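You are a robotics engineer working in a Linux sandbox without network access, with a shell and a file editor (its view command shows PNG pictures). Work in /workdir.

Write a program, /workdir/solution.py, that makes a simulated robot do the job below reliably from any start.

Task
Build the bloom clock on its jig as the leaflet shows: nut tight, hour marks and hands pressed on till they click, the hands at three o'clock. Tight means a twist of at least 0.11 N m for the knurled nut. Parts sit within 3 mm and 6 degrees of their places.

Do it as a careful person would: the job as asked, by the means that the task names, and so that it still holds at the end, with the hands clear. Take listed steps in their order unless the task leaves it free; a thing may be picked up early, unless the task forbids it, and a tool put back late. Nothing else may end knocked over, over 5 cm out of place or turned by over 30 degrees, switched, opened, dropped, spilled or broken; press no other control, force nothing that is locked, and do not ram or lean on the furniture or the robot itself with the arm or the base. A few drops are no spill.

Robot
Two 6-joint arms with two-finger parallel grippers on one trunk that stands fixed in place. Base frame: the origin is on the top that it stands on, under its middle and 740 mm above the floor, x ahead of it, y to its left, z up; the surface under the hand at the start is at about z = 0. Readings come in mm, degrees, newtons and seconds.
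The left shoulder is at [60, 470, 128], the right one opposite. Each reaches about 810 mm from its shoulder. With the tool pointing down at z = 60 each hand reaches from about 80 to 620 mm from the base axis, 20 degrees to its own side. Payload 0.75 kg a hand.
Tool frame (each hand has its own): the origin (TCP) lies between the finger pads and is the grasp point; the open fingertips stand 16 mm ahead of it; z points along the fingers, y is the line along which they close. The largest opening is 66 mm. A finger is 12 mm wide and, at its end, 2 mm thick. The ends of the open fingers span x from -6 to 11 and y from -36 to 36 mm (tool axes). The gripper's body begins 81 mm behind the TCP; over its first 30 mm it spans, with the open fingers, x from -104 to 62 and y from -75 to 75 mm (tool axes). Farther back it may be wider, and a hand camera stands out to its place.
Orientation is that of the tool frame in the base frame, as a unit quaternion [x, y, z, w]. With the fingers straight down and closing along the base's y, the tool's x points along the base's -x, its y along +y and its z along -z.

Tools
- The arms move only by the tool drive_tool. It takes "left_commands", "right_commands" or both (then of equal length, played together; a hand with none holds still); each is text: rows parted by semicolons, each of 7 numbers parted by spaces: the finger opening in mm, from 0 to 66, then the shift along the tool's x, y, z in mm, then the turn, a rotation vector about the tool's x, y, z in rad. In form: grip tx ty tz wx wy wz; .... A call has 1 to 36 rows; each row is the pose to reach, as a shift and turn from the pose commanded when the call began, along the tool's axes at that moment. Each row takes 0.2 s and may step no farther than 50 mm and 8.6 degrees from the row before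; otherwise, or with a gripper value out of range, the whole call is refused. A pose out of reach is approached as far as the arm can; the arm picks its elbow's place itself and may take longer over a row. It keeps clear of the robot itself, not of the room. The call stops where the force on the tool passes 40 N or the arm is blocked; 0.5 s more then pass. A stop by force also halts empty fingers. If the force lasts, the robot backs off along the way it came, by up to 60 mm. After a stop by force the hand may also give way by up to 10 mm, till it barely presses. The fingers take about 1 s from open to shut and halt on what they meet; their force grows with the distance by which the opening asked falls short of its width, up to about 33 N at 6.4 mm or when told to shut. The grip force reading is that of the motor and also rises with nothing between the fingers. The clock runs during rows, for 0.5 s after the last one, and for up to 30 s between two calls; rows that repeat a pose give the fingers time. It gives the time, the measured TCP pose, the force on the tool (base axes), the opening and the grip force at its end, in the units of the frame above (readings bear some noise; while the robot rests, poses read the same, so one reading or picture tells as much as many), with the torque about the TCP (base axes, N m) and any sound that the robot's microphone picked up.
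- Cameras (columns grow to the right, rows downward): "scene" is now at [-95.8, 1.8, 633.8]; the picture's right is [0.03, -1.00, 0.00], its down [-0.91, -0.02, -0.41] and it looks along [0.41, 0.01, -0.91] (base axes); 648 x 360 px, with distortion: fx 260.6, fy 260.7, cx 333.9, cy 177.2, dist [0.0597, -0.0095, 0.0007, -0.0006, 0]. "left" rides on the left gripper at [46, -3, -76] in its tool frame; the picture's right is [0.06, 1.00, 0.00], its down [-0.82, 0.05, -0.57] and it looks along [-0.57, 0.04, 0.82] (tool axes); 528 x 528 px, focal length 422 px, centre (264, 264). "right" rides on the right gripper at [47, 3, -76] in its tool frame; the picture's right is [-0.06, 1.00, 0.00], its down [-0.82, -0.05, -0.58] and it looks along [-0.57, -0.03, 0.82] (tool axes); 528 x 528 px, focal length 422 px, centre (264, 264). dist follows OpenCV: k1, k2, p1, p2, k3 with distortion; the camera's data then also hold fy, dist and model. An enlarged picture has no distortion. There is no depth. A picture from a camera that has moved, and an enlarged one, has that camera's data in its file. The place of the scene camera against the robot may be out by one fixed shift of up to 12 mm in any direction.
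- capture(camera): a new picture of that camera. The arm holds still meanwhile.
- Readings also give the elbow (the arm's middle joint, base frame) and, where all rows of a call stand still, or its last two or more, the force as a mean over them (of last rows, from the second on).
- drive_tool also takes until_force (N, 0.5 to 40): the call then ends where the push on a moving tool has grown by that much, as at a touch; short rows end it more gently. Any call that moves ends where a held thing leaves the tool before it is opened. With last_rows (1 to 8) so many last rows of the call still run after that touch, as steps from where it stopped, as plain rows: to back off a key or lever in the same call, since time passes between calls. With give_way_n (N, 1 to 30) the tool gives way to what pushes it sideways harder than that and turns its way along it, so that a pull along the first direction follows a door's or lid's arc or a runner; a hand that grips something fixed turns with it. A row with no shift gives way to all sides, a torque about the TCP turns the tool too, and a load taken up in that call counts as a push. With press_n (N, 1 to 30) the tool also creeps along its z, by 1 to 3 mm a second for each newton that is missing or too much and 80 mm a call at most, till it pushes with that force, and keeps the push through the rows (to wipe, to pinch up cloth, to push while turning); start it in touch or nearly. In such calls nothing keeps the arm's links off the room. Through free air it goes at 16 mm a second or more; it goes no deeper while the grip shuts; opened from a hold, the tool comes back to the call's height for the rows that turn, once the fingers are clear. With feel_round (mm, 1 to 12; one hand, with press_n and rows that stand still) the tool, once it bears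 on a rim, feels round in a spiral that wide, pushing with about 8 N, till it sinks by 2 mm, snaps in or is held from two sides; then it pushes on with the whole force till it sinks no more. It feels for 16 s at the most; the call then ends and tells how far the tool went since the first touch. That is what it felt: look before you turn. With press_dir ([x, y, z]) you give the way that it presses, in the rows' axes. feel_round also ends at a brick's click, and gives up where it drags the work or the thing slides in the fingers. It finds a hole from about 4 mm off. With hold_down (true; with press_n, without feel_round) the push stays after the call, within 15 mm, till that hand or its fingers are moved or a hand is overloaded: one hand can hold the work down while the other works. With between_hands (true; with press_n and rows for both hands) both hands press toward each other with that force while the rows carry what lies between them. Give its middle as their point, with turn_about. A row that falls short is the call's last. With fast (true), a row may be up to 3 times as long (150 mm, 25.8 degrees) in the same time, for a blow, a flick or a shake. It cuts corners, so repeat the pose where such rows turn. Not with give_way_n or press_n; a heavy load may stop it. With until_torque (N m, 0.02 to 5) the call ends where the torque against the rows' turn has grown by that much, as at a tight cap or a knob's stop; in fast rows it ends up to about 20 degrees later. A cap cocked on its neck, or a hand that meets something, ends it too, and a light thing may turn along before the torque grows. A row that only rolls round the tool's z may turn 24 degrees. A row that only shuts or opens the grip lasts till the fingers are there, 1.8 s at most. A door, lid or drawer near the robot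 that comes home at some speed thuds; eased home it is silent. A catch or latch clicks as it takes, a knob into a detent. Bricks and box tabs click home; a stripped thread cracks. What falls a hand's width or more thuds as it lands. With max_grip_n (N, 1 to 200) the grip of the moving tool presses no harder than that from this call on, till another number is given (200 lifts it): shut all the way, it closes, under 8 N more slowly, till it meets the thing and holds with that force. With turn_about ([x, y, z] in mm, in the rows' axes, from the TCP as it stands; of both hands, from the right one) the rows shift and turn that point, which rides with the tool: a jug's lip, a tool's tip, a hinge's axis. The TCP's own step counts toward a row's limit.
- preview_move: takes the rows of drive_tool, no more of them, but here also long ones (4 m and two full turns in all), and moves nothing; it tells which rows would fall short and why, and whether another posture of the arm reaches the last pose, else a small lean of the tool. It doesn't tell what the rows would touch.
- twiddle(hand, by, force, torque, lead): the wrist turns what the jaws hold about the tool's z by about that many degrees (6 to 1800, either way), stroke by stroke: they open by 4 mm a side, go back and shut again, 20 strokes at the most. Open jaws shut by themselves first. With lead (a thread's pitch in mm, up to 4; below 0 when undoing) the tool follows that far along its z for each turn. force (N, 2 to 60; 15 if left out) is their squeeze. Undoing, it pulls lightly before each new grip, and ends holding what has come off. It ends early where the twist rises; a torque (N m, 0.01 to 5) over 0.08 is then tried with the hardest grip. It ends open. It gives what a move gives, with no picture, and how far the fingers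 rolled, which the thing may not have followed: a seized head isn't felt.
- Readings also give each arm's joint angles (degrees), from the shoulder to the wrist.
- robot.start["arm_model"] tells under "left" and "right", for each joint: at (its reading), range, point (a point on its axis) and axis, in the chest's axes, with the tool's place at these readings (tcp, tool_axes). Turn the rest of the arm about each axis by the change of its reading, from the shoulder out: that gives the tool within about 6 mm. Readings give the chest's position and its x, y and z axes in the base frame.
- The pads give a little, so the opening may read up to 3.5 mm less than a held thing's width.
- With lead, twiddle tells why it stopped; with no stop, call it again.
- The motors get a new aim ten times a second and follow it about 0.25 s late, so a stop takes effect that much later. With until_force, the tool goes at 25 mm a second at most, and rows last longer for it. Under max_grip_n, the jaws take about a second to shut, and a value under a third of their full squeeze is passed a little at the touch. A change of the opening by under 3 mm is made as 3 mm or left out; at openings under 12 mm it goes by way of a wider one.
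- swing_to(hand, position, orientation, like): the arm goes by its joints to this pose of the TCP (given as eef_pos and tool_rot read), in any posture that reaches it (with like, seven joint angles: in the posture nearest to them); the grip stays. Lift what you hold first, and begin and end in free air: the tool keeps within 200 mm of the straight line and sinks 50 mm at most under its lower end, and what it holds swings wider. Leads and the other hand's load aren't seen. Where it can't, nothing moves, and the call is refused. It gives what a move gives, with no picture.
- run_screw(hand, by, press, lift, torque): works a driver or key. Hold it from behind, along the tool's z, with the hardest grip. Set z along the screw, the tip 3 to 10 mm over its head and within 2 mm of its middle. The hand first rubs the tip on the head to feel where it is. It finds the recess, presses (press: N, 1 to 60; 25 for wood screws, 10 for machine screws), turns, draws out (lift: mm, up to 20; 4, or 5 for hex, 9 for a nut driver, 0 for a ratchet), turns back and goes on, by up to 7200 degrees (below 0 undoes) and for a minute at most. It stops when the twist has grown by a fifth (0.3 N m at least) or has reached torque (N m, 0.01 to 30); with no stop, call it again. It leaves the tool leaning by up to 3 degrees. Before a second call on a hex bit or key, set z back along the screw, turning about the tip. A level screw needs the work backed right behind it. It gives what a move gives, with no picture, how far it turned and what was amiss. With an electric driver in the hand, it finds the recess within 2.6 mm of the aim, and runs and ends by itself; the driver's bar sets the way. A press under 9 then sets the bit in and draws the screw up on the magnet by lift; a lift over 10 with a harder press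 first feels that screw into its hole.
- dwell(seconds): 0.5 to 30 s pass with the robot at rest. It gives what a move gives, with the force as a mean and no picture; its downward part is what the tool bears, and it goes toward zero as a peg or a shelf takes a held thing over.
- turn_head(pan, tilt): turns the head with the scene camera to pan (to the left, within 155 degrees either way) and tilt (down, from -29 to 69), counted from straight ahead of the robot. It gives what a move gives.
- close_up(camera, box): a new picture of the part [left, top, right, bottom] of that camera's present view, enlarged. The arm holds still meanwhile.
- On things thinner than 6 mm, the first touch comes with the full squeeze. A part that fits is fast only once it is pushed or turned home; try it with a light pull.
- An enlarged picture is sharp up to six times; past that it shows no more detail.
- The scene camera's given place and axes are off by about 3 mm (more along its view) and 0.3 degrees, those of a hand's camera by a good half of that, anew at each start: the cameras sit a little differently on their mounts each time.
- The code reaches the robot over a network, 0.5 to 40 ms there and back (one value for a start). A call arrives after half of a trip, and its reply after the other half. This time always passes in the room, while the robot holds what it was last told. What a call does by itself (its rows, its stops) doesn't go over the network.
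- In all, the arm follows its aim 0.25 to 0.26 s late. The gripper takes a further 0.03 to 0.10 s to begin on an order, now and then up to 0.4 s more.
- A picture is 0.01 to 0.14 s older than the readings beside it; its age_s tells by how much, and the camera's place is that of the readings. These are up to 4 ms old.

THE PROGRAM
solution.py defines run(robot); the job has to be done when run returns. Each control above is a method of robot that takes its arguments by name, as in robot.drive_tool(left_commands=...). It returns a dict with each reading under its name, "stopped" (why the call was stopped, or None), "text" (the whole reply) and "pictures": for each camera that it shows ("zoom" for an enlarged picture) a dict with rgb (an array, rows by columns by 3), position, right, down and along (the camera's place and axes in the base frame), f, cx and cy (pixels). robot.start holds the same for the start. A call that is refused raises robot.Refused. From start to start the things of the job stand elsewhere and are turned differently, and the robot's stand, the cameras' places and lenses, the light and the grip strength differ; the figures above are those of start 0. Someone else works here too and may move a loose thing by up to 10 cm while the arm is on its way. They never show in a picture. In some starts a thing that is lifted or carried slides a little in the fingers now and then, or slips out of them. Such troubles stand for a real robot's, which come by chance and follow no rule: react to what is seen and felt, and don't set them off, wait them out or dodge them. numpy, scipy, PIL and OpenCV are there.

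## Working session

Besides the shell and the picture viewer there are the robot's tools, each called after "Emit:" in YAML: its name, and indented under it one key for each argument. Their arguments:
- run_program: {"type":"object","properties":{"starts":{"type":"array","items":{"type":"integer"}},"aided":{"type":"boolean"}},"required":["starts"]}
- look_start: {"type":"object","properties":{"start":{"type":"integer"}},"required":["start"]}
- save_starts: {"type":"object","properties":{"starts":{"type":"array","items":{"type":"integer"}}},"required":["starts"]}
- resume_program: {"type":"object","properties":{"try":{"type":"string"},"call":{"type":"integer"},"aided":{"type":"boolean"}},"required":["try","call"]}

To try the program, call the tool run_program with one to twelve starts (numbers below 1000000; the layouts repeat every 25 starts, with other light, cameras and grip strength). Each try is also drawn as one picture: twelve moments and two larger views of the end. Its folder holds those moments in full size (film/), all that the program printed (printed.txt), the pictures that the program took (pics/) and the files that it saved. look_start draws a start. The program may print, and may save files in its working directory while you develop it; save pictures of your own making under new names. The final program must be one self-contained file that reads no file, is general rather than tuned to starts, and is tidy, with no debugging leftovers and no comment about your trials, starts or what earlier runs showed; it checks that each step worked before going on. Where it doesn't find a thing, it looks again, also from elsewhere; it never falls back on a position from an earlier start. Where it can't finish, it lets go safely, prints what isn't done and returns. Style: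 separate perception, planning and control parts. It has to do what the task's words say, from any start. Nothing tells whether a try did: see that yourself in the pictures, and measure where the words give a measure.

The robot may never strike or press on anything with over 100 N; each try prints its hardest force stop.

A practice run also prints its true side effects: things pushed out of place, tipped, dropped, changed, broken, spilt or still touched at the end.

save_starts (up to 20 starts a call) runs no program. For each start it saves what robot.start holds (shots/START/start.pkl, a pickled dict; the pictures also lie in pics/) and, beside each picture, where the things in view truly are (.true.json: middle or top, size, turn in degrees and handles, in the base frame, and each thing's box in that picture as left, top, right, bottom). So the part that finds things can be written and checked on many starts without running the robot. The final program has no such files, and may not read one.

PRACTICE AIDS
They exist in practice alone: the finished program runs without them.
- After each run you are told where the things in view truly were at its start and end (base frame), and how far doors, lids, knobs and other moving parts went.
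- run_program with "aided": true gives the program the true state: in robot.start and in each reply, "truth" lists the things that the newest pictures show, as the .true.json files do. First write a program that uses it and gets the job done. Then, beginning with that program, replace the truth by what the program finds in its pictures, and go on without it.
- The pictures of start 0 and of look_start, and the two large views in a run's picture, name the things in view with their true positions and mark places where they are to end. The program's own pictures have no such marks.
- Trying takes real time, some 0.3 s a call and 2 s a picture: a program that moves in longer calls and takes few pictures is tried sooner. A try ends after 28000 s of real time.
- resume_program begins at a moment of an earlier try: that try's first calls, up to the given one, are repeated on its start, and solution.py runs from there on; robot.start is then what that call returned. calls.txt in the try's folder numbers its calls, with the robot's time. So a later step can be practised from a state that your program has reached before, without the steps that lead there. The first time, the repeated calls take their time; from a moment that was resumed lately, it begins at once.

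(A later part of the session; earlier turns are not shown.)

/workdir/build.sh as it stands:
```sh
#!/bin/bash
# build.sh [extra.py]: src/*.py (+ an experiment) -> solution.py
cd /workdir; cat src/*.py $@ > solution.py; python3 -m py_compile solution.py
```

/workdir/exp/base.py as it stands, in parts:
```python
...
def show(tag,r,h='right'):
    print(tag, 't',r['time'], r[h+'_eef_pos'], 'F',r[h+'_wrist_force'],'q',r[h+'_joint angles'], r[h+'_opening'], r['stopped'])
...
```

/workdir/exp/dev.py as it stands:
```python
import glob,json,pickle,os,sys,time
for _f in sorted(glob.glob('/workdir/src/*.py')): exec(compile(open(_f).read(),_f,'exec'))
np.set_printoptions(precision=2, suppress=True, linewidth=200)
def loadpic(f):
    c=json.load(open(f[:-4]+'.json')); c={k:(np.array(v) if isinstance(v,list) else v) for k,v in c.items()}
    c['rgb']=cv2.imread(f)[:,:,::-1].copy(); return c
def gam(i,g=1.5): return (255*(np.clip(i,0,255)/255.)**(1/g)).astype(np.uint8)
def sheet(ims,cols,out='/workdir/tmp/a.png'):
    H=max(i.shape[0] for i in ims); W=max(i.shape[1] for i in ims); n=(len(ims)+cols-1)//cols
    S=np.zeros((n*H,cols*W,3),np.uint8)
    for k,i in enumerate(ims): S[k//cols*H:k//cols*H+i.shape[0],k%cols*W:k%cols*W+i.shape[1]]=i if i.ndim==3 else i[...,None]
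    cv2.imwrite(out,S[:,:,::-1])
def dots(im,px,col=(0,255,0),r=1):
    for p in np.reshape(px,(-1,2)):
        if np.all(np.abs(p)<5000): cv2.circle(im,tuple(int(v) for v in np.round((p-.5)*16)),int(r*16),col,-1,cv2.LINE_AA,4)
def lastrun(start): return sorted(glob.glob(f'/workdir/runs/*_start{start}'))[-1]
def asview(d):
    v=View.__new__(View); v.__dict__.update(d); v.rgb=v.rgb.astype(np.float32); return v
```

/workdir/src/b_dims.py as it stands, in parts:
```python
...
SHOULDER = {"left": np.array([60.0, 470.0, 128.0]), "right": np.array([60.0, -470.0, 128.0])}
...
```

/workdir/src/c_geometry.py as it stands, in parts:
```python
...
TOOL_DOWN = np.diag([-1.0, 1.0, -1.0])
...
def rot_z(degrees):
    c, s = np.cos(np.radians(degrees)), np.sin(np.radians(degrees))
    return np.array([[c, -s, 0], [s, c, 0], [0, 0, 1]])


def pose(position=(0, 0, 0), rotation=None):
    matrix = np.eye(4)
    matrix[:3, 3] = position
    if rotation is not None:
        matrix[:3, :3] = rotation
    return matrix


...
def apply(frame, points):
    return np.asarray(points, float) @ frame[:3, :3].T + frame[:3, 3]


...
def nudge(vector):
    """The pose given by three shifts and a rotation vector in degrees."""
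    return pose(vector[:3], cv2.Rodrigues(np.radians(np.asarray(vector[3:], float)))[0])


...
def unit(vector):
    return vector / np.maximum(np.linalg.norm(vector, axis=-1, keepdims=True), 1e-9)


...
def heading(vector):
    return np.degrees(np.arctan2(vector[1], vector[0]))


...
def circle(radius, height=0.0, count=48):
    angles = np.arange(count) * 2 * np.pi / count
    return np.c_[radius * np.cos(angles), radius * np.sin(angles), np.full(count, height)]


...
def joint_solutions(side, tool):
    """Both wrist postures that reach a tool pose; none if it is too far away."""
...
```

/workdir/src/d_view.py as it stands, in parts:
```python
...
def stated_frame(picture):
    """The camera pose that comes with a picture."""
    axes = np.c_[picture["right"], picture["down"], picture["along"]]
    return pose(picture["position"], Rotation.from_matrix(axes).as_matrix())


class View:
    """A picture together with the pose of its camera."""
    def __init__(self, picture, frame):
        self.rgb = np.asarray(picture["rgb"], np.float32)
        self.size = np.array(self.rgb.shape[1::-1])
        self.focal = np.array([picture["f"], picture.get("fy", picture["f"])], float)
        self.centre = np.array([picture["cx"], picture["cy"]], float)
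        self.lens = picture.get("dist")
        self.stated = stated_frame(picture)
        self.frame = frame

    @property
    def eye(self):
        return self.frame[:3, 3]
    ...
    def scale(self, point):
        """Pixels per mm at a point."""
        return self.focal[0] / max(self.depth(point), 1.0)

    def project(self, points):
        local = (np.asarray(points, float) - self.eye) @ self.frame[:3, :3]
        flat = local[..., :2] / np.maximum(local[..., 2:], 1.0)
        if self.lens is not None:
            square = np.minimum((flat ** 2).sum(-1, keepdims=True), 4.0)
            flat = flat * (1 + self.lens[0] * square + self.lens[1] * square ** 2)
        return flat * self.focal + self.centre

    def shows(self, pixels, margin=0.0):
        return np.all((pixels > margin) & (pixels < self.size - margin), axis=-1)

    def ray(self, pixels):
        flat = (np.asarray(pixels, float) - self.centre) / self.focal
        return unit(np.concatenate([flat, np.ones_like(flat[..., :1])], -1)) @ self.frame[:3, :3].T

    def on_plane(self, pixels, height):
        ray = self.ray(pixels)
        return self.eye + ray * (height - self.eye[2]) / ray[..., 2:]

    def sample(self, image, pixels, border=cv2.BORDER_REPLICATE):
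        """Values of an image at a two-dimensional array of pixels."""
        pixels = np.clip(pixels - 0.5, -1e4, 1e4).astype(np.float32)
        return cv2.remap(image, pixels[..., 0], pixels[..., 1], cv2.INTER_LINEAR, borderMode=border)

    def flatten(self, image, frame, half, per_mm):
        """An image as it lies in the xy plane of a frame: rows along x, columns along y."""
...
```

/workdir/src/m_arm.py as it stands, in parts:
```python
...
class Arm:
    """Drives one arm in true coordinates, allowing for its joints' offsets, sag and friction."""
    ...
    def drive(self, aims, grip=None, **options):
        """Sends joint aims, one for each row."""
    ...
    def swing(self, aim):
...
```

```bash
cd /workdir && cat > src/d_zedges.py <<'E'


# ======================================================================================
# Perception: fitting outlines to edges
# ======================================================================================

def polygon_edges(corners, step, closed=True, trim=0.0):
    """Points along a polygon's sides, each with the side's direction (n x 2 x 3)."""
    corners, edges = np.asarray(corners, float), []
    for start, end in zip(corners, np.roll(corners, -1, 0)[:None if closed else -1]):
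        length = np.linalg.norm(end - start) - 2 * trim
        count, way = max(1, int(round(length / step))), unit(end - start)
        edges += [(start + way * (trim + length * (index + 0.5) / count), way) for index in range(count)]
    return np.array(edges)


def circle_edges(radius, height, count=48):
    return np.stack([circle(radius, height, count), circle(1.0, 0.0, count) @ rot_z(-90)], 1)


def silhouette_edges(view, frame, corners, step):
    """The edges that bound a convex body in a picture, counterclockwise as it is seen."""
    pixels = view.project(apply(frame, corners)).astype(np.float32)
    return polygon_edges(corners[cv2.convexHull(pixels, clockwise=True, returnPoints=False).ravel()], step)


def measure_edges(view, image, frame, edges, reach):
    """Looks across each edge for the sharpest step: gives its pixel, the edge's normal and the step's height.

    In a one-channel image only steps count that are brighter on the edge's left.
    """
    points = apply(frame, edges[:, 0])
    pixels = view.project(points)
    along = unit(view.project(points + 0.01 * edges[:, 1] @ frame[:3, :3].T) - pixels)
    normals = np.c_[-along[:, 1], along[:, 0]]
    span = max(reach * view.scale(points.mean(0)), 2.5)
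    steps = np.arange(-14, 15) * span / 12
    lines = pixels[:, None] + steps[:, None] * normals[:, None]
    profiles = np.mean([view.sample(image, lines + aside * along[:, None]) for aside in (-2, -1, 0, 1, 2)], 0)
    falls = profiles[:, :-3] - profiles[:, 3:] + profiles[:, 1:-2] - profiles[:, 2:-1]
    falls = np.linalg.norm(falls, axis=2) if falls.ndim == 3 else falls
    middles = (steps[:-3] + steps[3:]) / 2
    best = 1 + np.argmax((falls * (1 - 0.4 * (middles / span) ** 2))[:, 1:-1], axis=1)
    before, at, after = (falls[np.arange(len(best)), best + side] for side in (-1, 0, 1))
    fine = np.clip(0.5 * (before - after) / np.minimum(before - 2 * at + after, -1e-9), -1, 1)
    found = pixels + (middles[best] + fine * span / 12)[:, None] * normals
    return found, normals, np.where(view.shows(pixels, 3) & ~view.hidden(points), at, -1.0)


def fit_outline(views, outline, frame, spreads, reaches):
    """Moves a thing's frame till its outline lies on the edges in the pictures.

    outline(view, frame) lists (image, edges, least step); spreads tell how far each shift and turn, along
    the thing's own axes, may be off. Gives the frame and the share of the outline in sight that was met.
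    """
    free, spreads = np.flatnonzero(spreads), np.asarray(spreads, float)
    start, change = frame, np.zeros(6)
    for reach in reaches:
        seen, in_sight = [], 0
        for view in views:
            for image, edges, least in outline(view, frame):
                found, normals, heights = measure_edges(view, image, frame, edges, reach)
                clear = heights > least
                in_sight += (heights > -1).sum()
                seen.append((view, edges[clear, 0], found[clear], normals[clear] / view.scale(frame[:3, 3])))
        if sum(len(points) for _, points, _, _ in seen) < 8:
            return frame, 0.0
        scatter = max(reach / 6, 0.35 / min(view.scale(frame[:3, 3]) for view in views))

        def misses(values):
            change[free] = values
            moved = start @ nudge(change)
            across = np.concatenate([((view.project(apply(moved, points)) - found) * normals).sum(1)
                                     for view, points, found, normals in seen]) / scatter
            return np.r_[np.sign(across) * np.sqrt(np.log1p(across ** 2)), values / spreads[free]]

        fit = least_squares(misses, change[free], method="lm", max_nfev=12 * (len(free) + 1))
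        change[free] = fit.x
        frame = start @ nudge(change)
    return frame, float((np.abs(fit.fun[:-len(free)]) < 1.35).sum() / max(in_sight, 1))
E
python3 - <<'E'
import re
p='/workdir/src/d_view.py'; s=open(p).read()
s=s.replace("""        self.frame = frame

""","""        self.frame = frame
        self.covers = []

""",1)
s=s.replace("""    def ray(self, pixels):""","""    def hidden(self, points):
        \"\"\"Which points lie behind or next to the outline of a finger or of another thing known to be in the way.\"\"\"
        pixels, result = self.project(points), np.zeros(len(points), bool)
        for corners in self.covers:
            hull = cv2.convexHull(self.project(corners).astype(np.float32))[:, 0]
            sides = np.roll(hull, -1, 0) - hull
            result |= np.all(((pixels[:, None] - hull) * sides[:, ::-1] * [-1, 1]).sum(2) > 0, axis=1)
        return result

    def ray(self, pixels):""",1)
open(p,'w').write(s)
p='/workdir/exp/dev.py'; s=open(p).read()
s=s.replace("v=View.__new__(View); v.__dict__","v=View.__new__(View); v.covers=[]; v.__dict__")
open(p,'w').write(s)
E
cat > /tmp/s.py <<'E'
exec(open('/workdir/exp/dev.py').read())
log,cal=pickle.load(open('runs/010_start0/log.pkl','rb'))
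V=[asview(l[2]) for l in log]
tips=list(range(29,37))
# rough corner pixels from the sheet (400 px cells)
A=[(165,83),(239,79),(162,83),(238,77),(159,83),(240,78),(159,81),(243,78)]
B=[(146,214),(269,207),(151,213),(265,207),(156,213),(260,208),(161,211),(257,208)]
def tri(px,sgn):
    def res(p): return np.concatenate([V[i].project(apply(log[i][3],p+[0,sgn*log[i][4]/2,0]))-np.array(px[i-29])*528/400 for i in tips[(sgn<0)::2]])
    r=least_squares(res,[0,0,16.]); return r.x,np.abs(r.fun).max()
print([log[i][4] for i in tips])
for sgn in (1,-1): print(sgn,'A',tri(A,sgn),'B',tri(B,sgn))
print(cal['errors'],cal['stated_mount']['right'])
E
python3 /tmp/s.py
```

```text
[65.9, 65.9, 45.0, 45.0, 25.9, 25.9, 14.1, 14.1]
1 A (array([ 9.37, -0.5 , 14.61]), np.float64(1.2806181700701273)) B (array([-0.58, -0.58, 14.61]), np.float64(0.9332038016524393))
-1 A (array([ 8.99, -0.48, 15.51]), np.float64(2.6958851497659566)) B (array([-0.47, -0.27, 14.29]), np.float64(2.1006606596967003))
{'left': array([ 0.98,  1.37,  1.78, -0.09,  0.12,  0.01]), 'right': array([-0.11,  0.22, -2.91, -0.12,  0.17,  0.12]), 'scene': array([ 0.92,  7.46,  7.06,  0.14, -0.04, -0.44])} [[ -0.06  -0.82  -0.57  46.21]
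 [  1.    -0.05  -0.03   3.11]
 [  0.    -0.57   0.82 -75.23]
 [  0.     0.     0.     1.  ]]
```

```bash
cd /workdir && cat > /tmp/s.py <<'E'
exec(open('/workdir/exp/dev.py').read())
log,cal=pickle.load(open('runs/010_start0/log.pkl','rb'))
V=[asview(l[2]) for l in log]
tips=list(range(29,37))
C=[(186,81),None,(183,81),None,(180,81),None,(180,79),(222,78)]
# line: through a tip corner with direction (dx,dy,-1); give one far pixel per picture
far={'outer':([(400,126),(0,148),(400,136),(0,154),(400,148),(0,167),(400,154),(0,172)],[9.2,1.1,14.6]),
     'innerfar':([(221,400),(208,400),(212,400),(215,400),(203,400),(223,400),(199,400),(228,400)],[-.5,-.5,14.6]),
     'innernear':([(400,190),(0,208),(400,231),(0,241),(400,301),(0,298),(370,372),(0,362)],[9.2,-.5,14.6])}
for name,(px,p0) in far.items():
    def res(d):
        out=[]
        for i in tips:
            s=1 if (i-29)%2==0 else -1
            P=[V[i].project(apply(log[i][3],(np.array(p0)+k*np.array([d[0],d[1],-1])+[0,log[i][4]/2,0])*[1,s,1])) for k in (0,15)]
            u=unit(P[1]-P[0]); w=np.array(px[i-29])*528/400-P[0]; out.append(u[0]*w[1]-u[1]*w[0])
        return out
    r=least_squares(res,[0,.2]); print(name,r.x.round(3).tolist(),r.fun)
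# view of the left hand from the scene etc.
ims=[cv2.resize(gam(loadpic(f)['rgb'],1.8),(528,528)) for f in ['start0/pics/000_right.png']]
sheet(ims,1)
E
python3 /tmp/s.py
```

```text
outer [0.23, 0.391] [3.8  1.39 4.36 4.77 5.96 1.74 2.02 6.84]
innerfar [-0.33, 0.107] [12.44  5.62 10.09  9.01  8.29 12.44  8.89 12.09]
innernear [0.225, 0.081] [11.24 -2.32 10.81  3.13  4.98  9.43 14.74 21.75]
```

View /workdir/tmp/a.png

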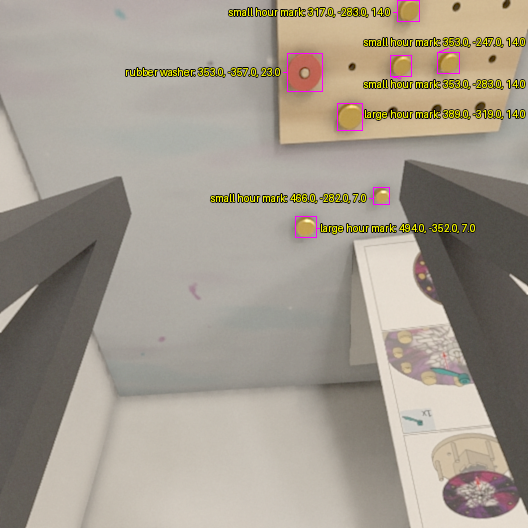

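```bash
cd /workdir && python3 - <<'E'
s=open('/tmp/s.py').read()
s=s.replace("for name,(px,p0) in far.items():\n","for name,(px,p0),k0 in [(n,v,k) for n,v in far.items() for k in (0,1)]:\n").replace("for i in tips:\n","for i in tips[k0::2]:\n")
s=s.split('# view')[0]
exec(s)
E
```

```text
outer [0.207, 0.435] [-0.76 -0.11  1.95 -1.18]
outer [0.224, 0.439] [-0.38  1.95 -2.58  1.1 ]
innerfar [-0.373, 0.089] [ 0.45 -0.44 -0.77  0.77]
innerfar [-0.395, 0.166] [-0.41  0.25  1.07 -0.91]
innernear [0.215, 0.081] [ 3.68  1.33 -6.72  3.32]
innernear [0.211, 0.11] [-0.89  1.19 -0.37 -0.  ]
```

```bash
cd /workdir && cat >> exp/dev.py <<'E'
def fit_dims(views,model,x0,reaches,prior=None,show=None):
    """model(x,k,view)->list of (image, frame, edges); edges must keep their count"""
    x=np.array(x0,float)
    for reach in reaches:
        obs=[]
        for k,v in enumerate(views):
            for j,(im,fr,e) in enumerate(model(x,k,v)):
                f,n,h=measure_edges(v,im,fr,e,reach); obs.append((k,j,f,n/v.scale(apply(fr,e[0,0])),h>8))
        def res(x):
            M={k:model(x,k,v) for k,v in enumerate(views)}
            r=np.concatenate([((views[k].project(apply(M[k][j][1],M[k][j][2][:,0]))-f)*n).sum(1)[ok] for k,j,f,n,ok in obs])/(reach/8)
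            return np.r_[r,(x-x0)/(prior if prior is not None else 100)]
        r=least_squares(res,x,loss='cauchy',max_nfev=15); x=r.x
    if show:
        ims=[]
        for k,v in enumerate(views):
            im=gam(v.rgb,1.3).copy()
            for _,fr,e in model(x,k,v): dots(im,v.project(apply(fr,e[:,0])),(0,0,255),1)
            ims.append(im)
        show.extend(ims)
    return x,np.median(np.abs(r.fun))*reach/8
def seg(a,b,n=10):
    a,b=np.array(a,float),np.array(b,float); t=(np.arange(n)+1.)/(n+1)
    return np.stack([a+t[:,None]*(b-a),np.tile(unit(b-a),(n,1))],1)
E
cat > /tmp/s.py <<'E'
exec(open('/workdir/exp/dev.py').read())
log,cal=pickle.load(open('runs/010_start0/log.pkl','rb'))
V=[asview(l[2]) for l in log]
np.set_printoptions(precision=3)
for k0,s in ((0,1),(1,-1)):
    idx=list(range(29,37))[k0::2]
    def model(x,k,v):
        i=idx[k]; h=log[i][4]/2; xa,xb,y,z,t,ox,oy,fx,fy=x
        A=np.array([xa,h+y,z]);B=np.array([xb,h+y,z]);C=A+[0,t,0]
        m=np.array([1,s,1])
        e=np.concatenate([seg(A*m,B*m,20),seg(A*m,C*m,6),seg(C*m,(C+8*np.array([ox,oy,-1]))*m,20),seg(B*m,(B+8*np.array([fx,fy,-1]))*m,20)])
        return [(v.rgb,log[i][3],e)]
    x0=np.array([9.2,-.5,-.5,14.6,1.5,.21,.437,-.38,.09 if s>0 else .166])
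    print(fit_dims([V[i] for i in idx],model,x0,(.8,.4,.2,.15)))
E
python3 /tmp/s.py
```

```text
(array([ 9.444, -0.681, -0.603, 14.446,  1.622,  0.174,  0.512, -0.356,  0.093]), np.float64(0.011492966750402013))
(array([ 9.212, -0.746,  0.256, 14.937,  1.609,  0.247,  0.323, -0.347,  0.104]), np.float64(0.010599606811965711))
```

```bash
cd /workdir && cat > /tmp/s.py <<'E'
exec(open('/workdir/exp/dev.py').read())
log,cal=pickle.load(open('runs/010_start0/log.pkl','rb'))
V=[asview(l[2]) for l in log]
np.set_printoptions(precision=3)
idx=list(range(29,37))
def model(x,k,v):
    s=1-2*(k%2); i=idx[k]; h=log[i][4]/2+x[13+k//2]; xa,xb,y,z,t,ox,oy,fx,fy,dy=x[:10]
    A=np.array([xa,h+y,z]);B=np.array([xb,h+y,z]);C=A+[0,t,0]
    m=np.array([1,s,1])
    e=np.concatenate([seg(A*m,B*m,20),seg(A*m,C*m,6),seg(C*m,(C+8*np.array([ox,oy,-1]))*m,20),seg(B*m,(B+8*np.array([fx,fy,-1]))*m,20)])
    return [(v.rgb,log[i][3]@pose([0,dy,0])@pose([0,0,15])@nudge(np.r_[0,0,0,x[10:13]])@pose([0,0,-15]),e)]
x0=np.array([9.2,-.5,-.5,14.6,1.5,.21,.437,-.38,.12,0,0,0,0,0,0,0,0])
sh=[]
print(fit_dims([V[i] for i in idx],model,x0,(.8,.4,.2,.15),prior=np.r_[np.ones(10)*10,.5,.01,.5,.02,.02,.02,.02],show=sh))
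sheet([cv2.resize(i,(400,400)) for i in sh[:2]+sh[6:]],4)
E
python3 /tmp/s.py
```

```text
(array([ 9.395, -0.667, -0.192, 14.664,  1.39 ,  0.24 ,  0.33 , -0.356,  0.101, -0.429, -0.378, -0.   , -0.08 , -0.003, -0.001,  0.111,  0.   ]), np.float64(0.015590395157218603))Traceback (most recent call last):
  File "/tmp/s.py", line 15, in <module>
    sheet([cv2.resize(i,(400,400)) for i in sh[:2]+sh[6:]],4)
    ~~~~~^^^^^^^^^^^^^^^^^^^^^^^^^^^^^^^^^^^^^^^^^^^^^^^^^^^^
  File "<string>", line 9, in sheet
ValueError: max() iterable argument is empty
```

```bash
cd /workdir && sed -i 's/    if show:/    if show is not None:/' exp/dev.py && cat > /tmp/s.py <<'E'
exec(open('/workdir/exp/dev.py').read())
log,cal=pickle.load(open('runs/010_start0/log.pkl','rb'))
V=[asview(l[2]) for l in log]
np.set_printoptions(precision=2)
def arc(v,c,r,z,a0,a1,n=24):
    az=heading(v.eye-c); a=np.radians(az+np.linspace(a0,a1,n))
    return np.stack([np.c_[r*np.cos(a),r*np.sin(a),np.full(n,z)],np.c_[-np.sin(a),np.cos(a),0*a]],1)
sh=[]
def go(idx,tops,ztop,rings,d0,names):
    # tops: pixel (in 330 cell) of centre of top ring
    P=[V[i].on_plane(np.array(t)%330*528/330,ztop) for i,t in zip(idx,tops)]
    def model(x,k,v):
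        c=P[k]+x[3*k:3*k+3]-[0,0,ztop]
        return [(v.rgb,pose(c),np.concatenate([arc(v,P[k],*r) for r in rings(*x[3*len(idx):])]))]
    x,e=fit_dims([V[i] for i in idx],model,np.r_[np.zeros(3*len(idx)),d0],(.8,.5,.3,.2),show=sh)
    print(names,x[3*len(idx):],'err',round(e,3),'pos',*[P[k]+x[3*k:3*k+3]-[0,0,ztop] for k in range(len(idx))])
go([0,1,2],[(175,225),(502,217),(806,233)],14,lambda rt,zb,z0:[(rt,14,-180,170),(6.5,zb,-90,90),(6.5,z0,-70,70),(6.5,zb,100,260)][:3],[5.4,13,5],'small rt zb z0')
go([3,4,5],[(1208,243),(1520,219),(1795,266)],14,lambda rt,zb,z0:[(rt,14,-180,170),(9.5,zb,-90,90),(9.5,z0,-70,70)],[8.3,13,5],'large rt zb z0')
go([9,10,11],[(1201,542),(1519,524),(1795,568)],24,lambda ri,z0:[(ri,24,-180,170),(13,24,100,260),(13,z0,-70,70)],[4.3,21],'washer ri z0')
go([12,13,14],[(171,865),(502,864),(803,877)],9,lambda ri,rt:[(ri,9,-180,170),(rt,9,-180,170),(11,0,-60,60)],[4.1,10.3],'nut ri rt')
go([15,16,17],[(1225,769),(1510,746),(1892,848)],8,lambda ri,rt:[(ri,8,-180,170),(rt,8,-180,170),(7,0,-30,30)],[2.7,6.6],'hour ri rt')
go([18,19],[(285,1125),(558,1235)],8,lambda ri,rt:[(ri,8,-180,170),(rt,8,-180,170),(7,0,-30,30)],[1.7,6.6],'minute ri rt')
go([26,27,28],[(840,1546),(1165,1533),(1467,1560)],14,lambda rt,rp,zc,zh:[(rt,14,-180,170),(rp,zc,-90,90),(6.5,zh,-180,170),(rp,zh,-60,60)],[1.8,2.8,13,9],'flipped rt rp zc zh')
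sheet([cv2.resize(i,(380,380),interpolation=cv2.INTER_AREA) for i in sh],5)
E
python3 /tmp/s.py
```

```text
small rt zb z0 [ 5.29 12.76  4.93] err 0.015 pos [ 272.48 -181.28    2.54] [ 272.63 -181.73    0.94] [ 272.99 -179.79    3.35]
large rt zb z0 [ 8.29 12.75  4.93] err 0.014 pos [ 426.2  -133.92    5.39] [ 425.48 -134.88    2.27] [ 427.39 -132.79    5.56]
washer ri z0 [ 4.44 20.91] err 0.025 pos [ 356.   -349.49    0.54] [ 360.29 -348.36   -3.76] [ 355.39 -342.96   -1.68]
nut ri rt [ 4.41 10.68] err 0.013 pos [ 254.19 -280.32   -0.77] [ 254.59 -280.26   -1.02] [ 252.12 -276.03   -0.59]
hour ri rt [2.75 6.7 ] err 0.017 pos [ 133.04 -305.46   -2.13] [ 135.12 -307.38   -3.56] [ 130.31 -302.23   -3.41]
minute ri rt [1.66 6.75] err 0.018 pos [ 204.26 -403.96    2.  ] [ 205.29 -396.     -3.57]
flipped rt rp zc zh [ 1.71  2.71 12.95  9.01] err 0.01 pos [ 309.96 -158.35    3.83] [ 309.46 -159.46    1.75] [ 311.49 -156.93    4.48]
```

View /workdir/tmp/a.png

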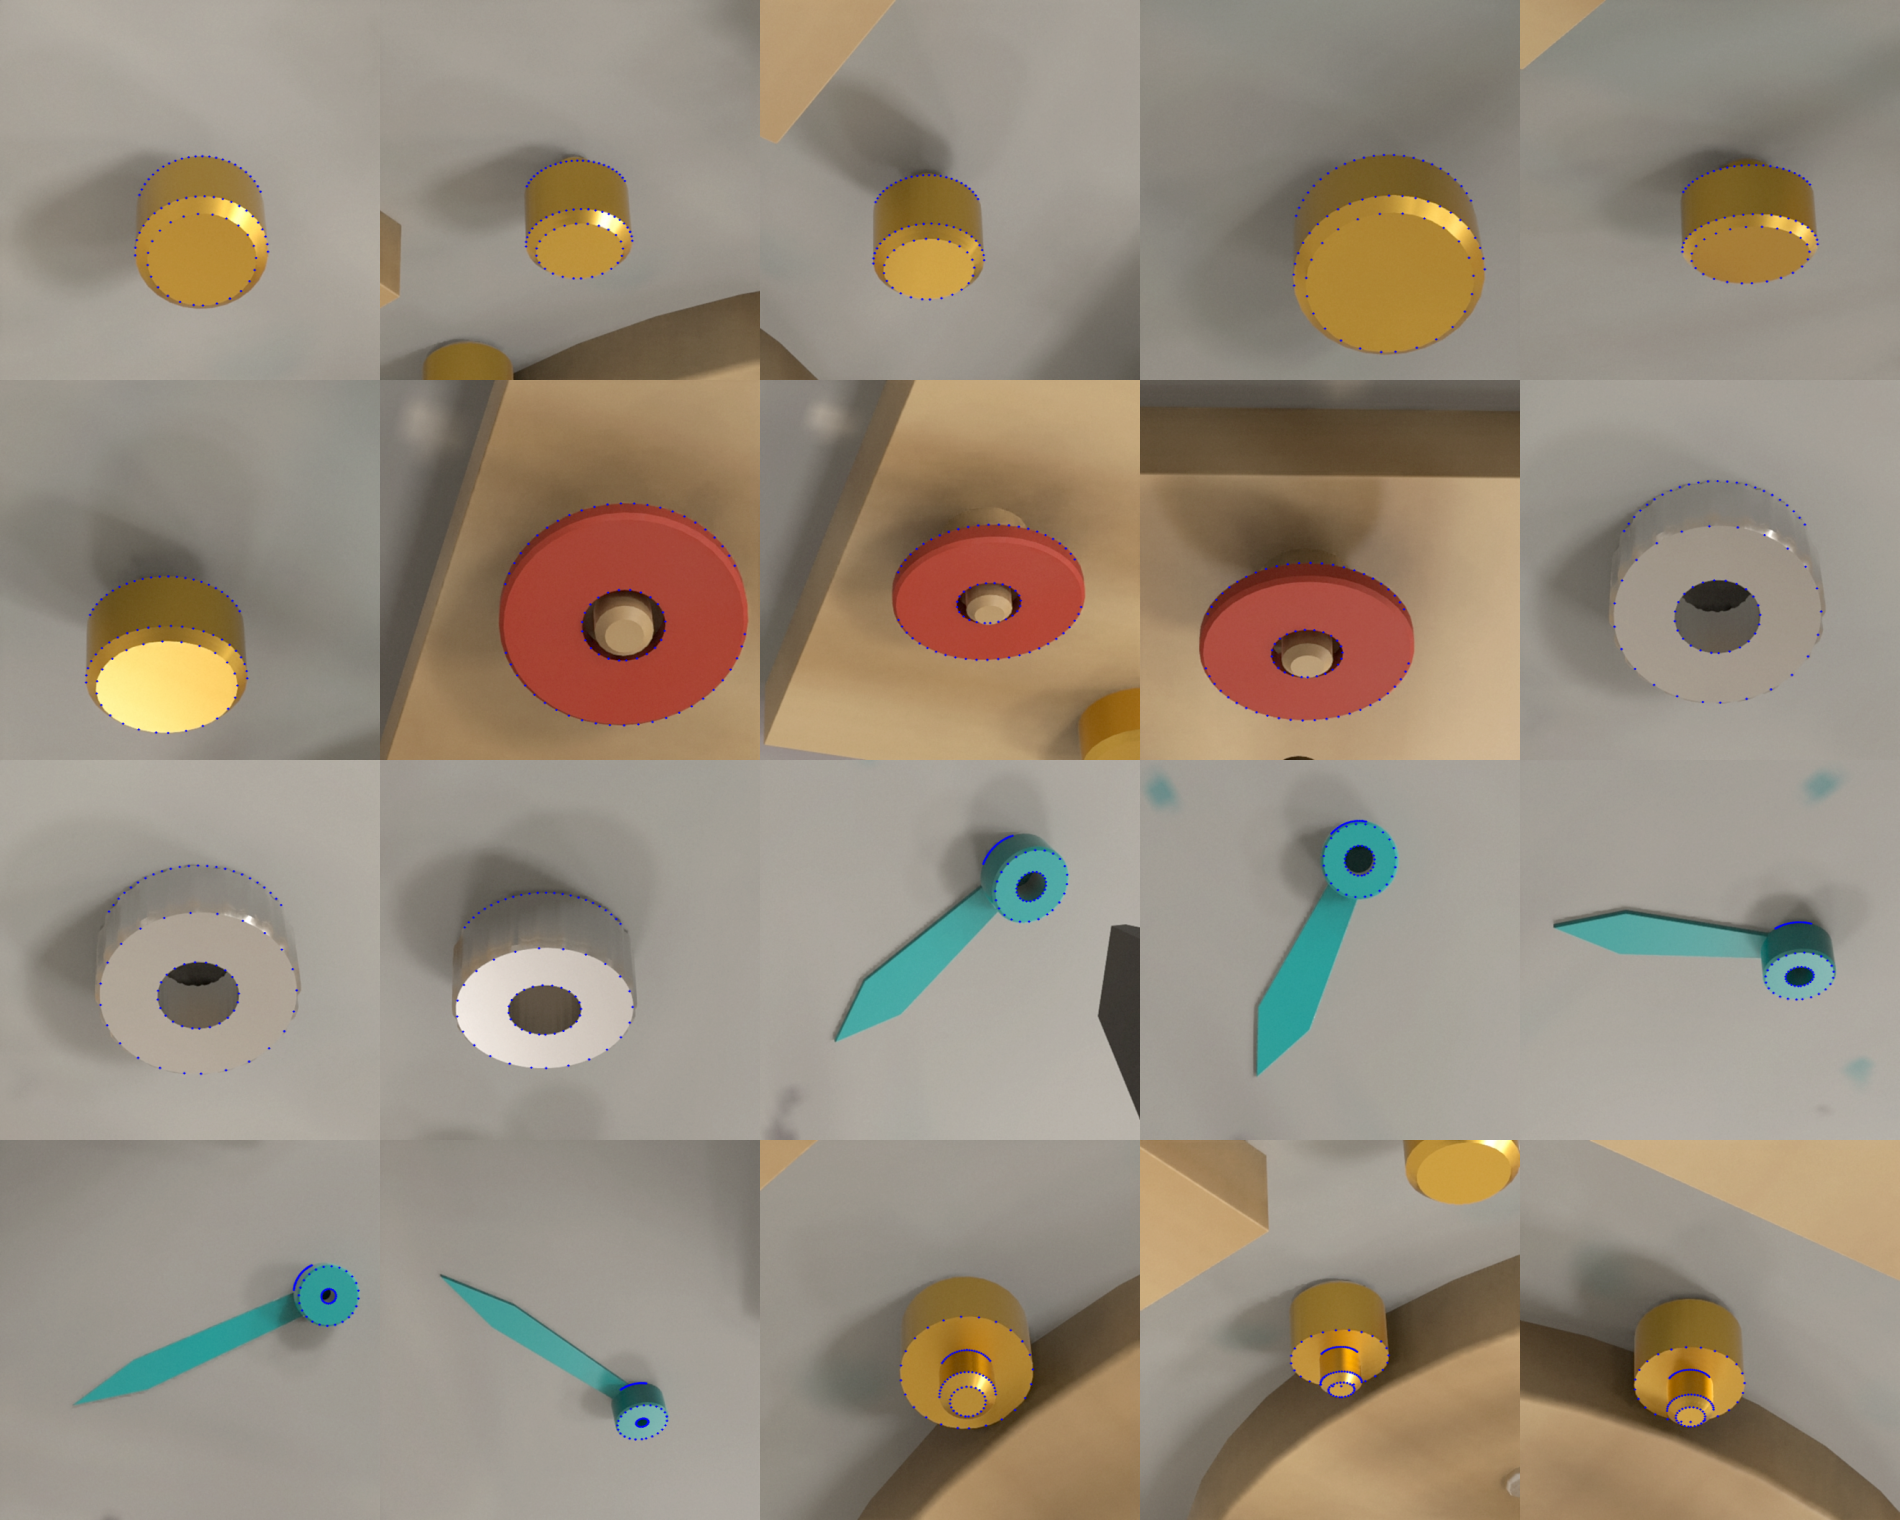

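```bash
cd /workdir
cat > exp/e7.py <<'E'
import pickle
def run(robot):
    a=Arm(robot,'right'); log=[]; rng=np.random.default_rng(0)
    band=np.array([0.12,1.2,0.25,0.15,0.3,0.15]); sag=np.array([0,1.3,.37,-.07,0,0])
    for P in ([330,-60,90],[440,-30,90],[300,-300,60]):
        q0=joint_solutions('right',pose(P,rot_z(heading(np.array(P)-SHOULDER['right']))@TOOL_DOWN))[0]
        a.swing(q0-sag); a.drive([a.aim]*3)
        for t in range(22):
            r0=a.read.copy(); c=r0-sag
            sg=np.where(np.abs(r0-q0)>.4,np.sign(q0-r0),rng.choice([-1,1],6))
            amp=sg*(band*rng.uniform(.8,1.2,6)+rng.uniform(0,.5,6))
            n=2+t%2
            a.drive([c+amp]*n+[c+amp-sg*band]); log.append(('pulse',P,n,r0,amp,a.read.copy()))
        for t in range(10):
            aim=q0-sag+rng.normal(size=6)*1.5
            a.drive([aim]*4); r=a.reply
            log.append(('still',P,aim,a.read.copy(),r['right_mean force'],r['right_ft_torque'],r['right_wrist_force']))
    a.swing(joint_solutions('right',pose([330,-560,60],rot_z(-18)@TOOL_DOWN))[0])
    for z in (30,20,10,0,-10,-20,-30):
        a.drive([joint_solutions('right',pose([330,-560,z],rot_z(-18)@TOOL_DOWN))[0]]*4,grip=0); r=a.reply
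        log.append(('table',z,a.aim.copy(),a.read.copy(),r['right_mean force'],r['right_ft_torque'],r['right_wrist_force'])); print(z,r['right_eef_pos'],r['right_mean force'],r['stopped'])
        if r['stopped']: break
    print(repr(r['right_tool_rot']),repr(r['right_joint angles']))
    pickle.dump(log,open('log.pkl','wb'))
E
./build.sh exp/e7.py
```

```text
(no output)
```

Emit:
run_program:
  starts: [0,3]

```text
start 0: the program crashed; ended at 90 s after 71 calls; force stops 1, the hardest at 78 N; side effects: none; picture: runs/011_start0/film.png
truly, at the start (base frame, mm): clock movement middle [197.0, -165.0, 25.0], turned 7.0 degrees; rubber washer middle [353.0, -357.0, 23.0], turned -90.0 degrees; painted clock face middle [250.0, 177.0, 48.0], turned -124.0 degrees; knurled nut middle [252.0, -284.0, 5.0], turned -14.0 degrees; large hour mark middle [427.0, -141.0, 7.0], turned -92.0 degrees; small hour mark middle [233.0, -239.0, 7.0], turned -153.0 degrees; large hour mark middle [454.0, -228.0, 7.0], turned -1.0 degrees; small hour mark middle [317.0, -283.0, 14.0], turned -90.0 degrees; small hour mark middle [269.0, -338.0, 7.0], turned -66.0 degrees; large hour mark middle [494.0, -352.0, 7.0], turned 22.0 degrees; small hour mark middle [272.0, -184.0, 7.0], turned 124.0 degrees; small hour mark middle [353.0, -247.0, 14.0], turned -90.0 degrees; large hour mark middle [389.0, -319.0, 14.0], turned -90.0 degrees; small hour mark middle [353.0, -283.0, 14.0], turned -90.0 degrees; small hour mark middle [466.0, -282.0, 7.0], turned -144.0 degrees; hour hand middle [148.0, -296.0, 4.0], turned 35.0 degrees
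truly, at the end (base frame, mm): clock movement middle [197.0, -165.0, 25.0], turned 7.0 degrees; rubber washer middle [353.0, -357.0, 23.0], turned -90.0 degrees; painted clock face middle [250.0, 177.0, 48.0], turned -124.0 degrees; knurled nut middle [252.0, -284.0, 5.0], turned -14.0 degrees; large hour mark middle [427.0, -141.0, 7.0], turned -92.0 degrees; small hour mark middle [233.0, -239.0, 7.0], turned -153.0 degrees; large hour mark middle [454.0, -228.0, 7.0], turned -1.0 degrees; small hour mark middle [317.0, -283.0, 14.0], turned -90.0 degrees; small hour mark middle [269.0, -338.0, 7.0], turned -66.0 degrees; large hour mark middle [494.0, -352.0, 7.0], turned 22.0 degrees; small hour mark middle [272.0, -184.0, 7.0], turned 124.0 degrees; small hour mark middle [353.0, -247.0, 14.0], turned -90.0 degrees; large hour mark middle [389.0, -319.0, 14.0], turned -90.0 degrees; small hour mark middle [353.0, -283.0, 14.0], turned -90.0 degrees; small hour mark middle [466.0, -282.0, 7.0], turned -144.0 degrees; hour hand middle [148.0, -296.0, 4.0], turned 35.0 degrees
Traceback (most recent call last):
  File "solution.py", line 634, in run
    a.drive([c+amp]*n+[c+amp-sg*band]); log.append(('pulse',P,n,r0,amp,a.read.copy()))
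    ~~~~~~~^^^^^^^^^^^^^^^^^^^^^^^^^^^
  File "solution.py", line 571, in drive
    self.take(self.robot.drive_tool(**{self.side + "_commands": "; ".join(rows)}, **options))
              ~~~~~~~~~~~~~~~~~~~~~^^^^^^^^^^^^^^^^^^^^^^^^^^^^^^^^^^^^^^^^^^^^^^^^^^^^^^^^^
Refused: row 1 steps farther than a row can; nothing moved

start 3: the program crashed; ended at 138 s after 107 calls; force stops 2, the hardest at 103 N; side effects: none; picture: runs/011_start3/film.png
truly, at the start (base frame, mm): clock movement middle [188.0, -145.0, 25.0], turned -64.0 degrees; rubber washer middle [403.0, -357.0, 23.0], turned -90.0 degrees; painted clock face middle [311.0, 137.0, 48.0], turned -78.0 degrees; knurled nut middle [170.0, -266.0, 5.0], turned 155.0 degrees; large hour mark middle [484.0, -268.0, 7.0], turned -4.0 degrees; small hour mark middle [367.0, -247.0, 14.0], turned -90.0 degrees; large hour mark middle [439.0, -247.0, 14.0], turned -90.0 degrees; small hour mark middle [289.0, -257.0, 7.0], turned -180.0 degrees; large hour mark middle [485.0, -361.0, 7.0], turned 96.0 degrees; large hour mark middle [439.0, -319.0, 14.0], turned -90.0 degrees; small hour mark middle [320.0, -194.0, 7.0], turned 43.0 degrees; small hour mark middle [403.0, -319.0, 14.0], turned -90.0 degrees; hour hand middle [211.0, -318.0, 4.0], turned -35.0 degrees; minute hand middle [232.0, -512.0, 4.0], turned -26.0 degrees; oak frame strip middle [362.0, 463.0, 11.0], turned -179.0 degrees; oak frame strip middle [358.0, 515.0, 11.0], turned 0.0 degrees
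truly, at the end (base frame, mm): clock movement middle [188.0, -145.0, 25.0], turned -64.0 degrees; rubber washer middle [403.0, -357.0, 23.0], turned -90.0 degrees; painted clock face middle [311.0, 137.0, 48.0], turned -78.0 degrees; knurled nut middle [170.0, -266.0, 5.0], turned 155.0 degrees; large hour mark middle [484.0, -268.0, 7.0], turned -4.0 degrees; large hour mark middle [439.0, -247.0, 14.0], turned -90.0 degrees; large hour mark middle [485.0, -361.0, 7.0], turned 96.0 degrees; large hour mark middle [439.0, -319.0, 14.0], turned -90.0 degrees; hour hand middle [211.0, -318.0, 4.0], turned -35.0 degrees; minute hand middle [232.0, -512.0, 4.0], turned -26.0 degrees; pin holder middle [403.0, -283.0, 13.0], turned -90.0 degrees; oak frame strip middle [362.0, 463.0, 11.0], turned -179.0 degrees; oak frame strip middle [358.0, 515.0, 11.0], turned 0.0 degrees; oak frame strip middle [358.0, 411.0, 11.0], turned -1.0 degrees; oak frame strip middle [362.0, 359.0, 11.0], turned -180.0 degrees; black mounting board middle [368.0, 690.0, 18.0], turned -90.0 degrees
30 [345.5, -519.1, 29.2] [2.27, 1.47, 6.72] None
20 [345.2, -518.8, 19.2] [1.89, 1.94, 6.82] None
10 [345.2, -518.7, 15.9] [-2.79, 2.04, 29.4] None
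Traceback (most recent call last):
  File "solution.py", line 642, in run
    log.append(('table',z,a.aim.copy(),a.read.copy(),r['right_mean force'],r['right_ft_torque'],r['right_wrist_force'])); print(z,r['right_eef_pos'],r['right_mean force'],r['stopped'])
                                                     ~^^^^^^^^^^^^^^^^^^^^
KeyError: 'right_mean force'
```

```bash
cd /workdir && for s in 0 3; do grep -n -i -E "stop|swing" runs/011_start$s/calls.txt | cut -c1-260; done; sed -n 66,72p runs/011_start0/calls.txt | cut -c1-300
```

```text
1:1 1.6 s swing_to
35:35 44.7 s swing_to
69:69 88.6 s swing_to
1:1 1.8 s swing_to
35:35 44.6 s swing_to
69:69 90.3 s swing_to
103:103 133.5 s swing_to
66 84.0 s drive_tool
67 85.3 s drive_tool
68 86.6 s drive_tool
69 88.6 s swing_to
70 89.8 s drive_tool
```

View /workdir/runs/011_start0/film.png

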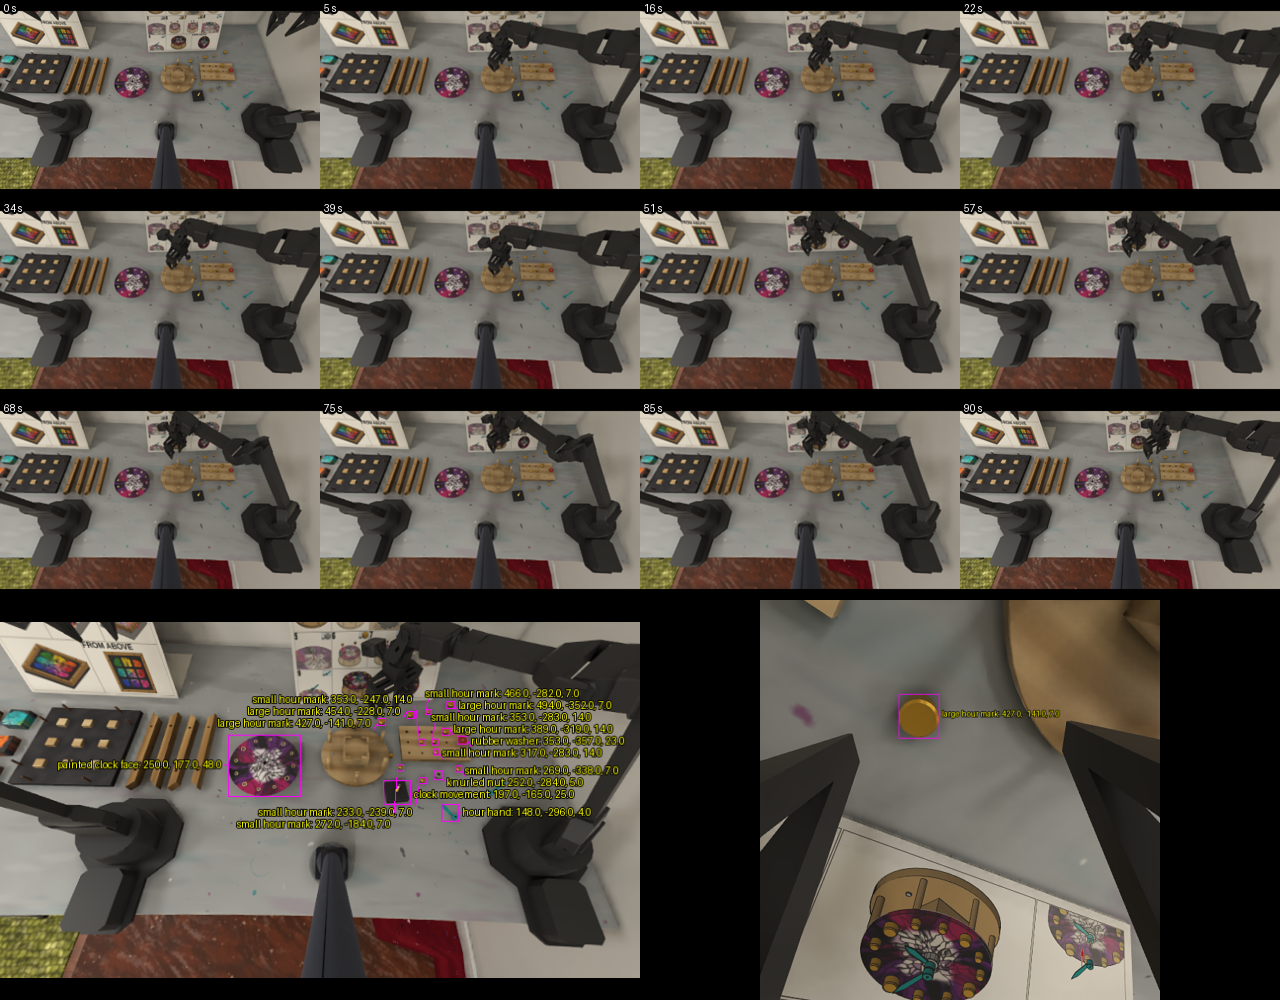

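```bash
cd /workdir && cat > /tmp/s.py <<'E'
exec(open('/workdir/exp/dev.py').read())
ims=[]
for s in (0,1,2,3,5,7):
    c=loadpic(f'shots/{s}/pics/000_scene.png'); v=View(c,stated_frame(c))
    im=v.flatten(v.rgb,pose([330,-200,0]),520,0.62)[::-1,::-1]; im=gam(im,1.4).copy()
    for x in range(-100,900,100):
        r=int((850-x)*.62); cv2.line(im,(0,r),(8,r),(255,0,0),1); cv2.putText(im,str(x),(10,r+4),0,.4,(255,0,0))
        for y in range(-700,400,100): cv2.circle(im,(int((320-y)*.62),r),1,(255,0,0),-1)
    for y in range(-700,400,100): cv2.putText(im,str(y),(int((320-y)*.62)-14,640),0,.4,(255,0,0))
    ims.append(im)
sheet(ims,3)
for s in range(20):
    for f in glob.glob(f'shots/{s}/pics/*.true.json'):
        for t in json.load(open(f))['things']:
            if 'leaf' in t['name'] and t['centre'][1]<300: print(s,t['centre'],t['size'],t['yaw'],t['tilt'],t['foot_top_z'])
E
python3 /tmp/s.py
```

```text
(no output)
```

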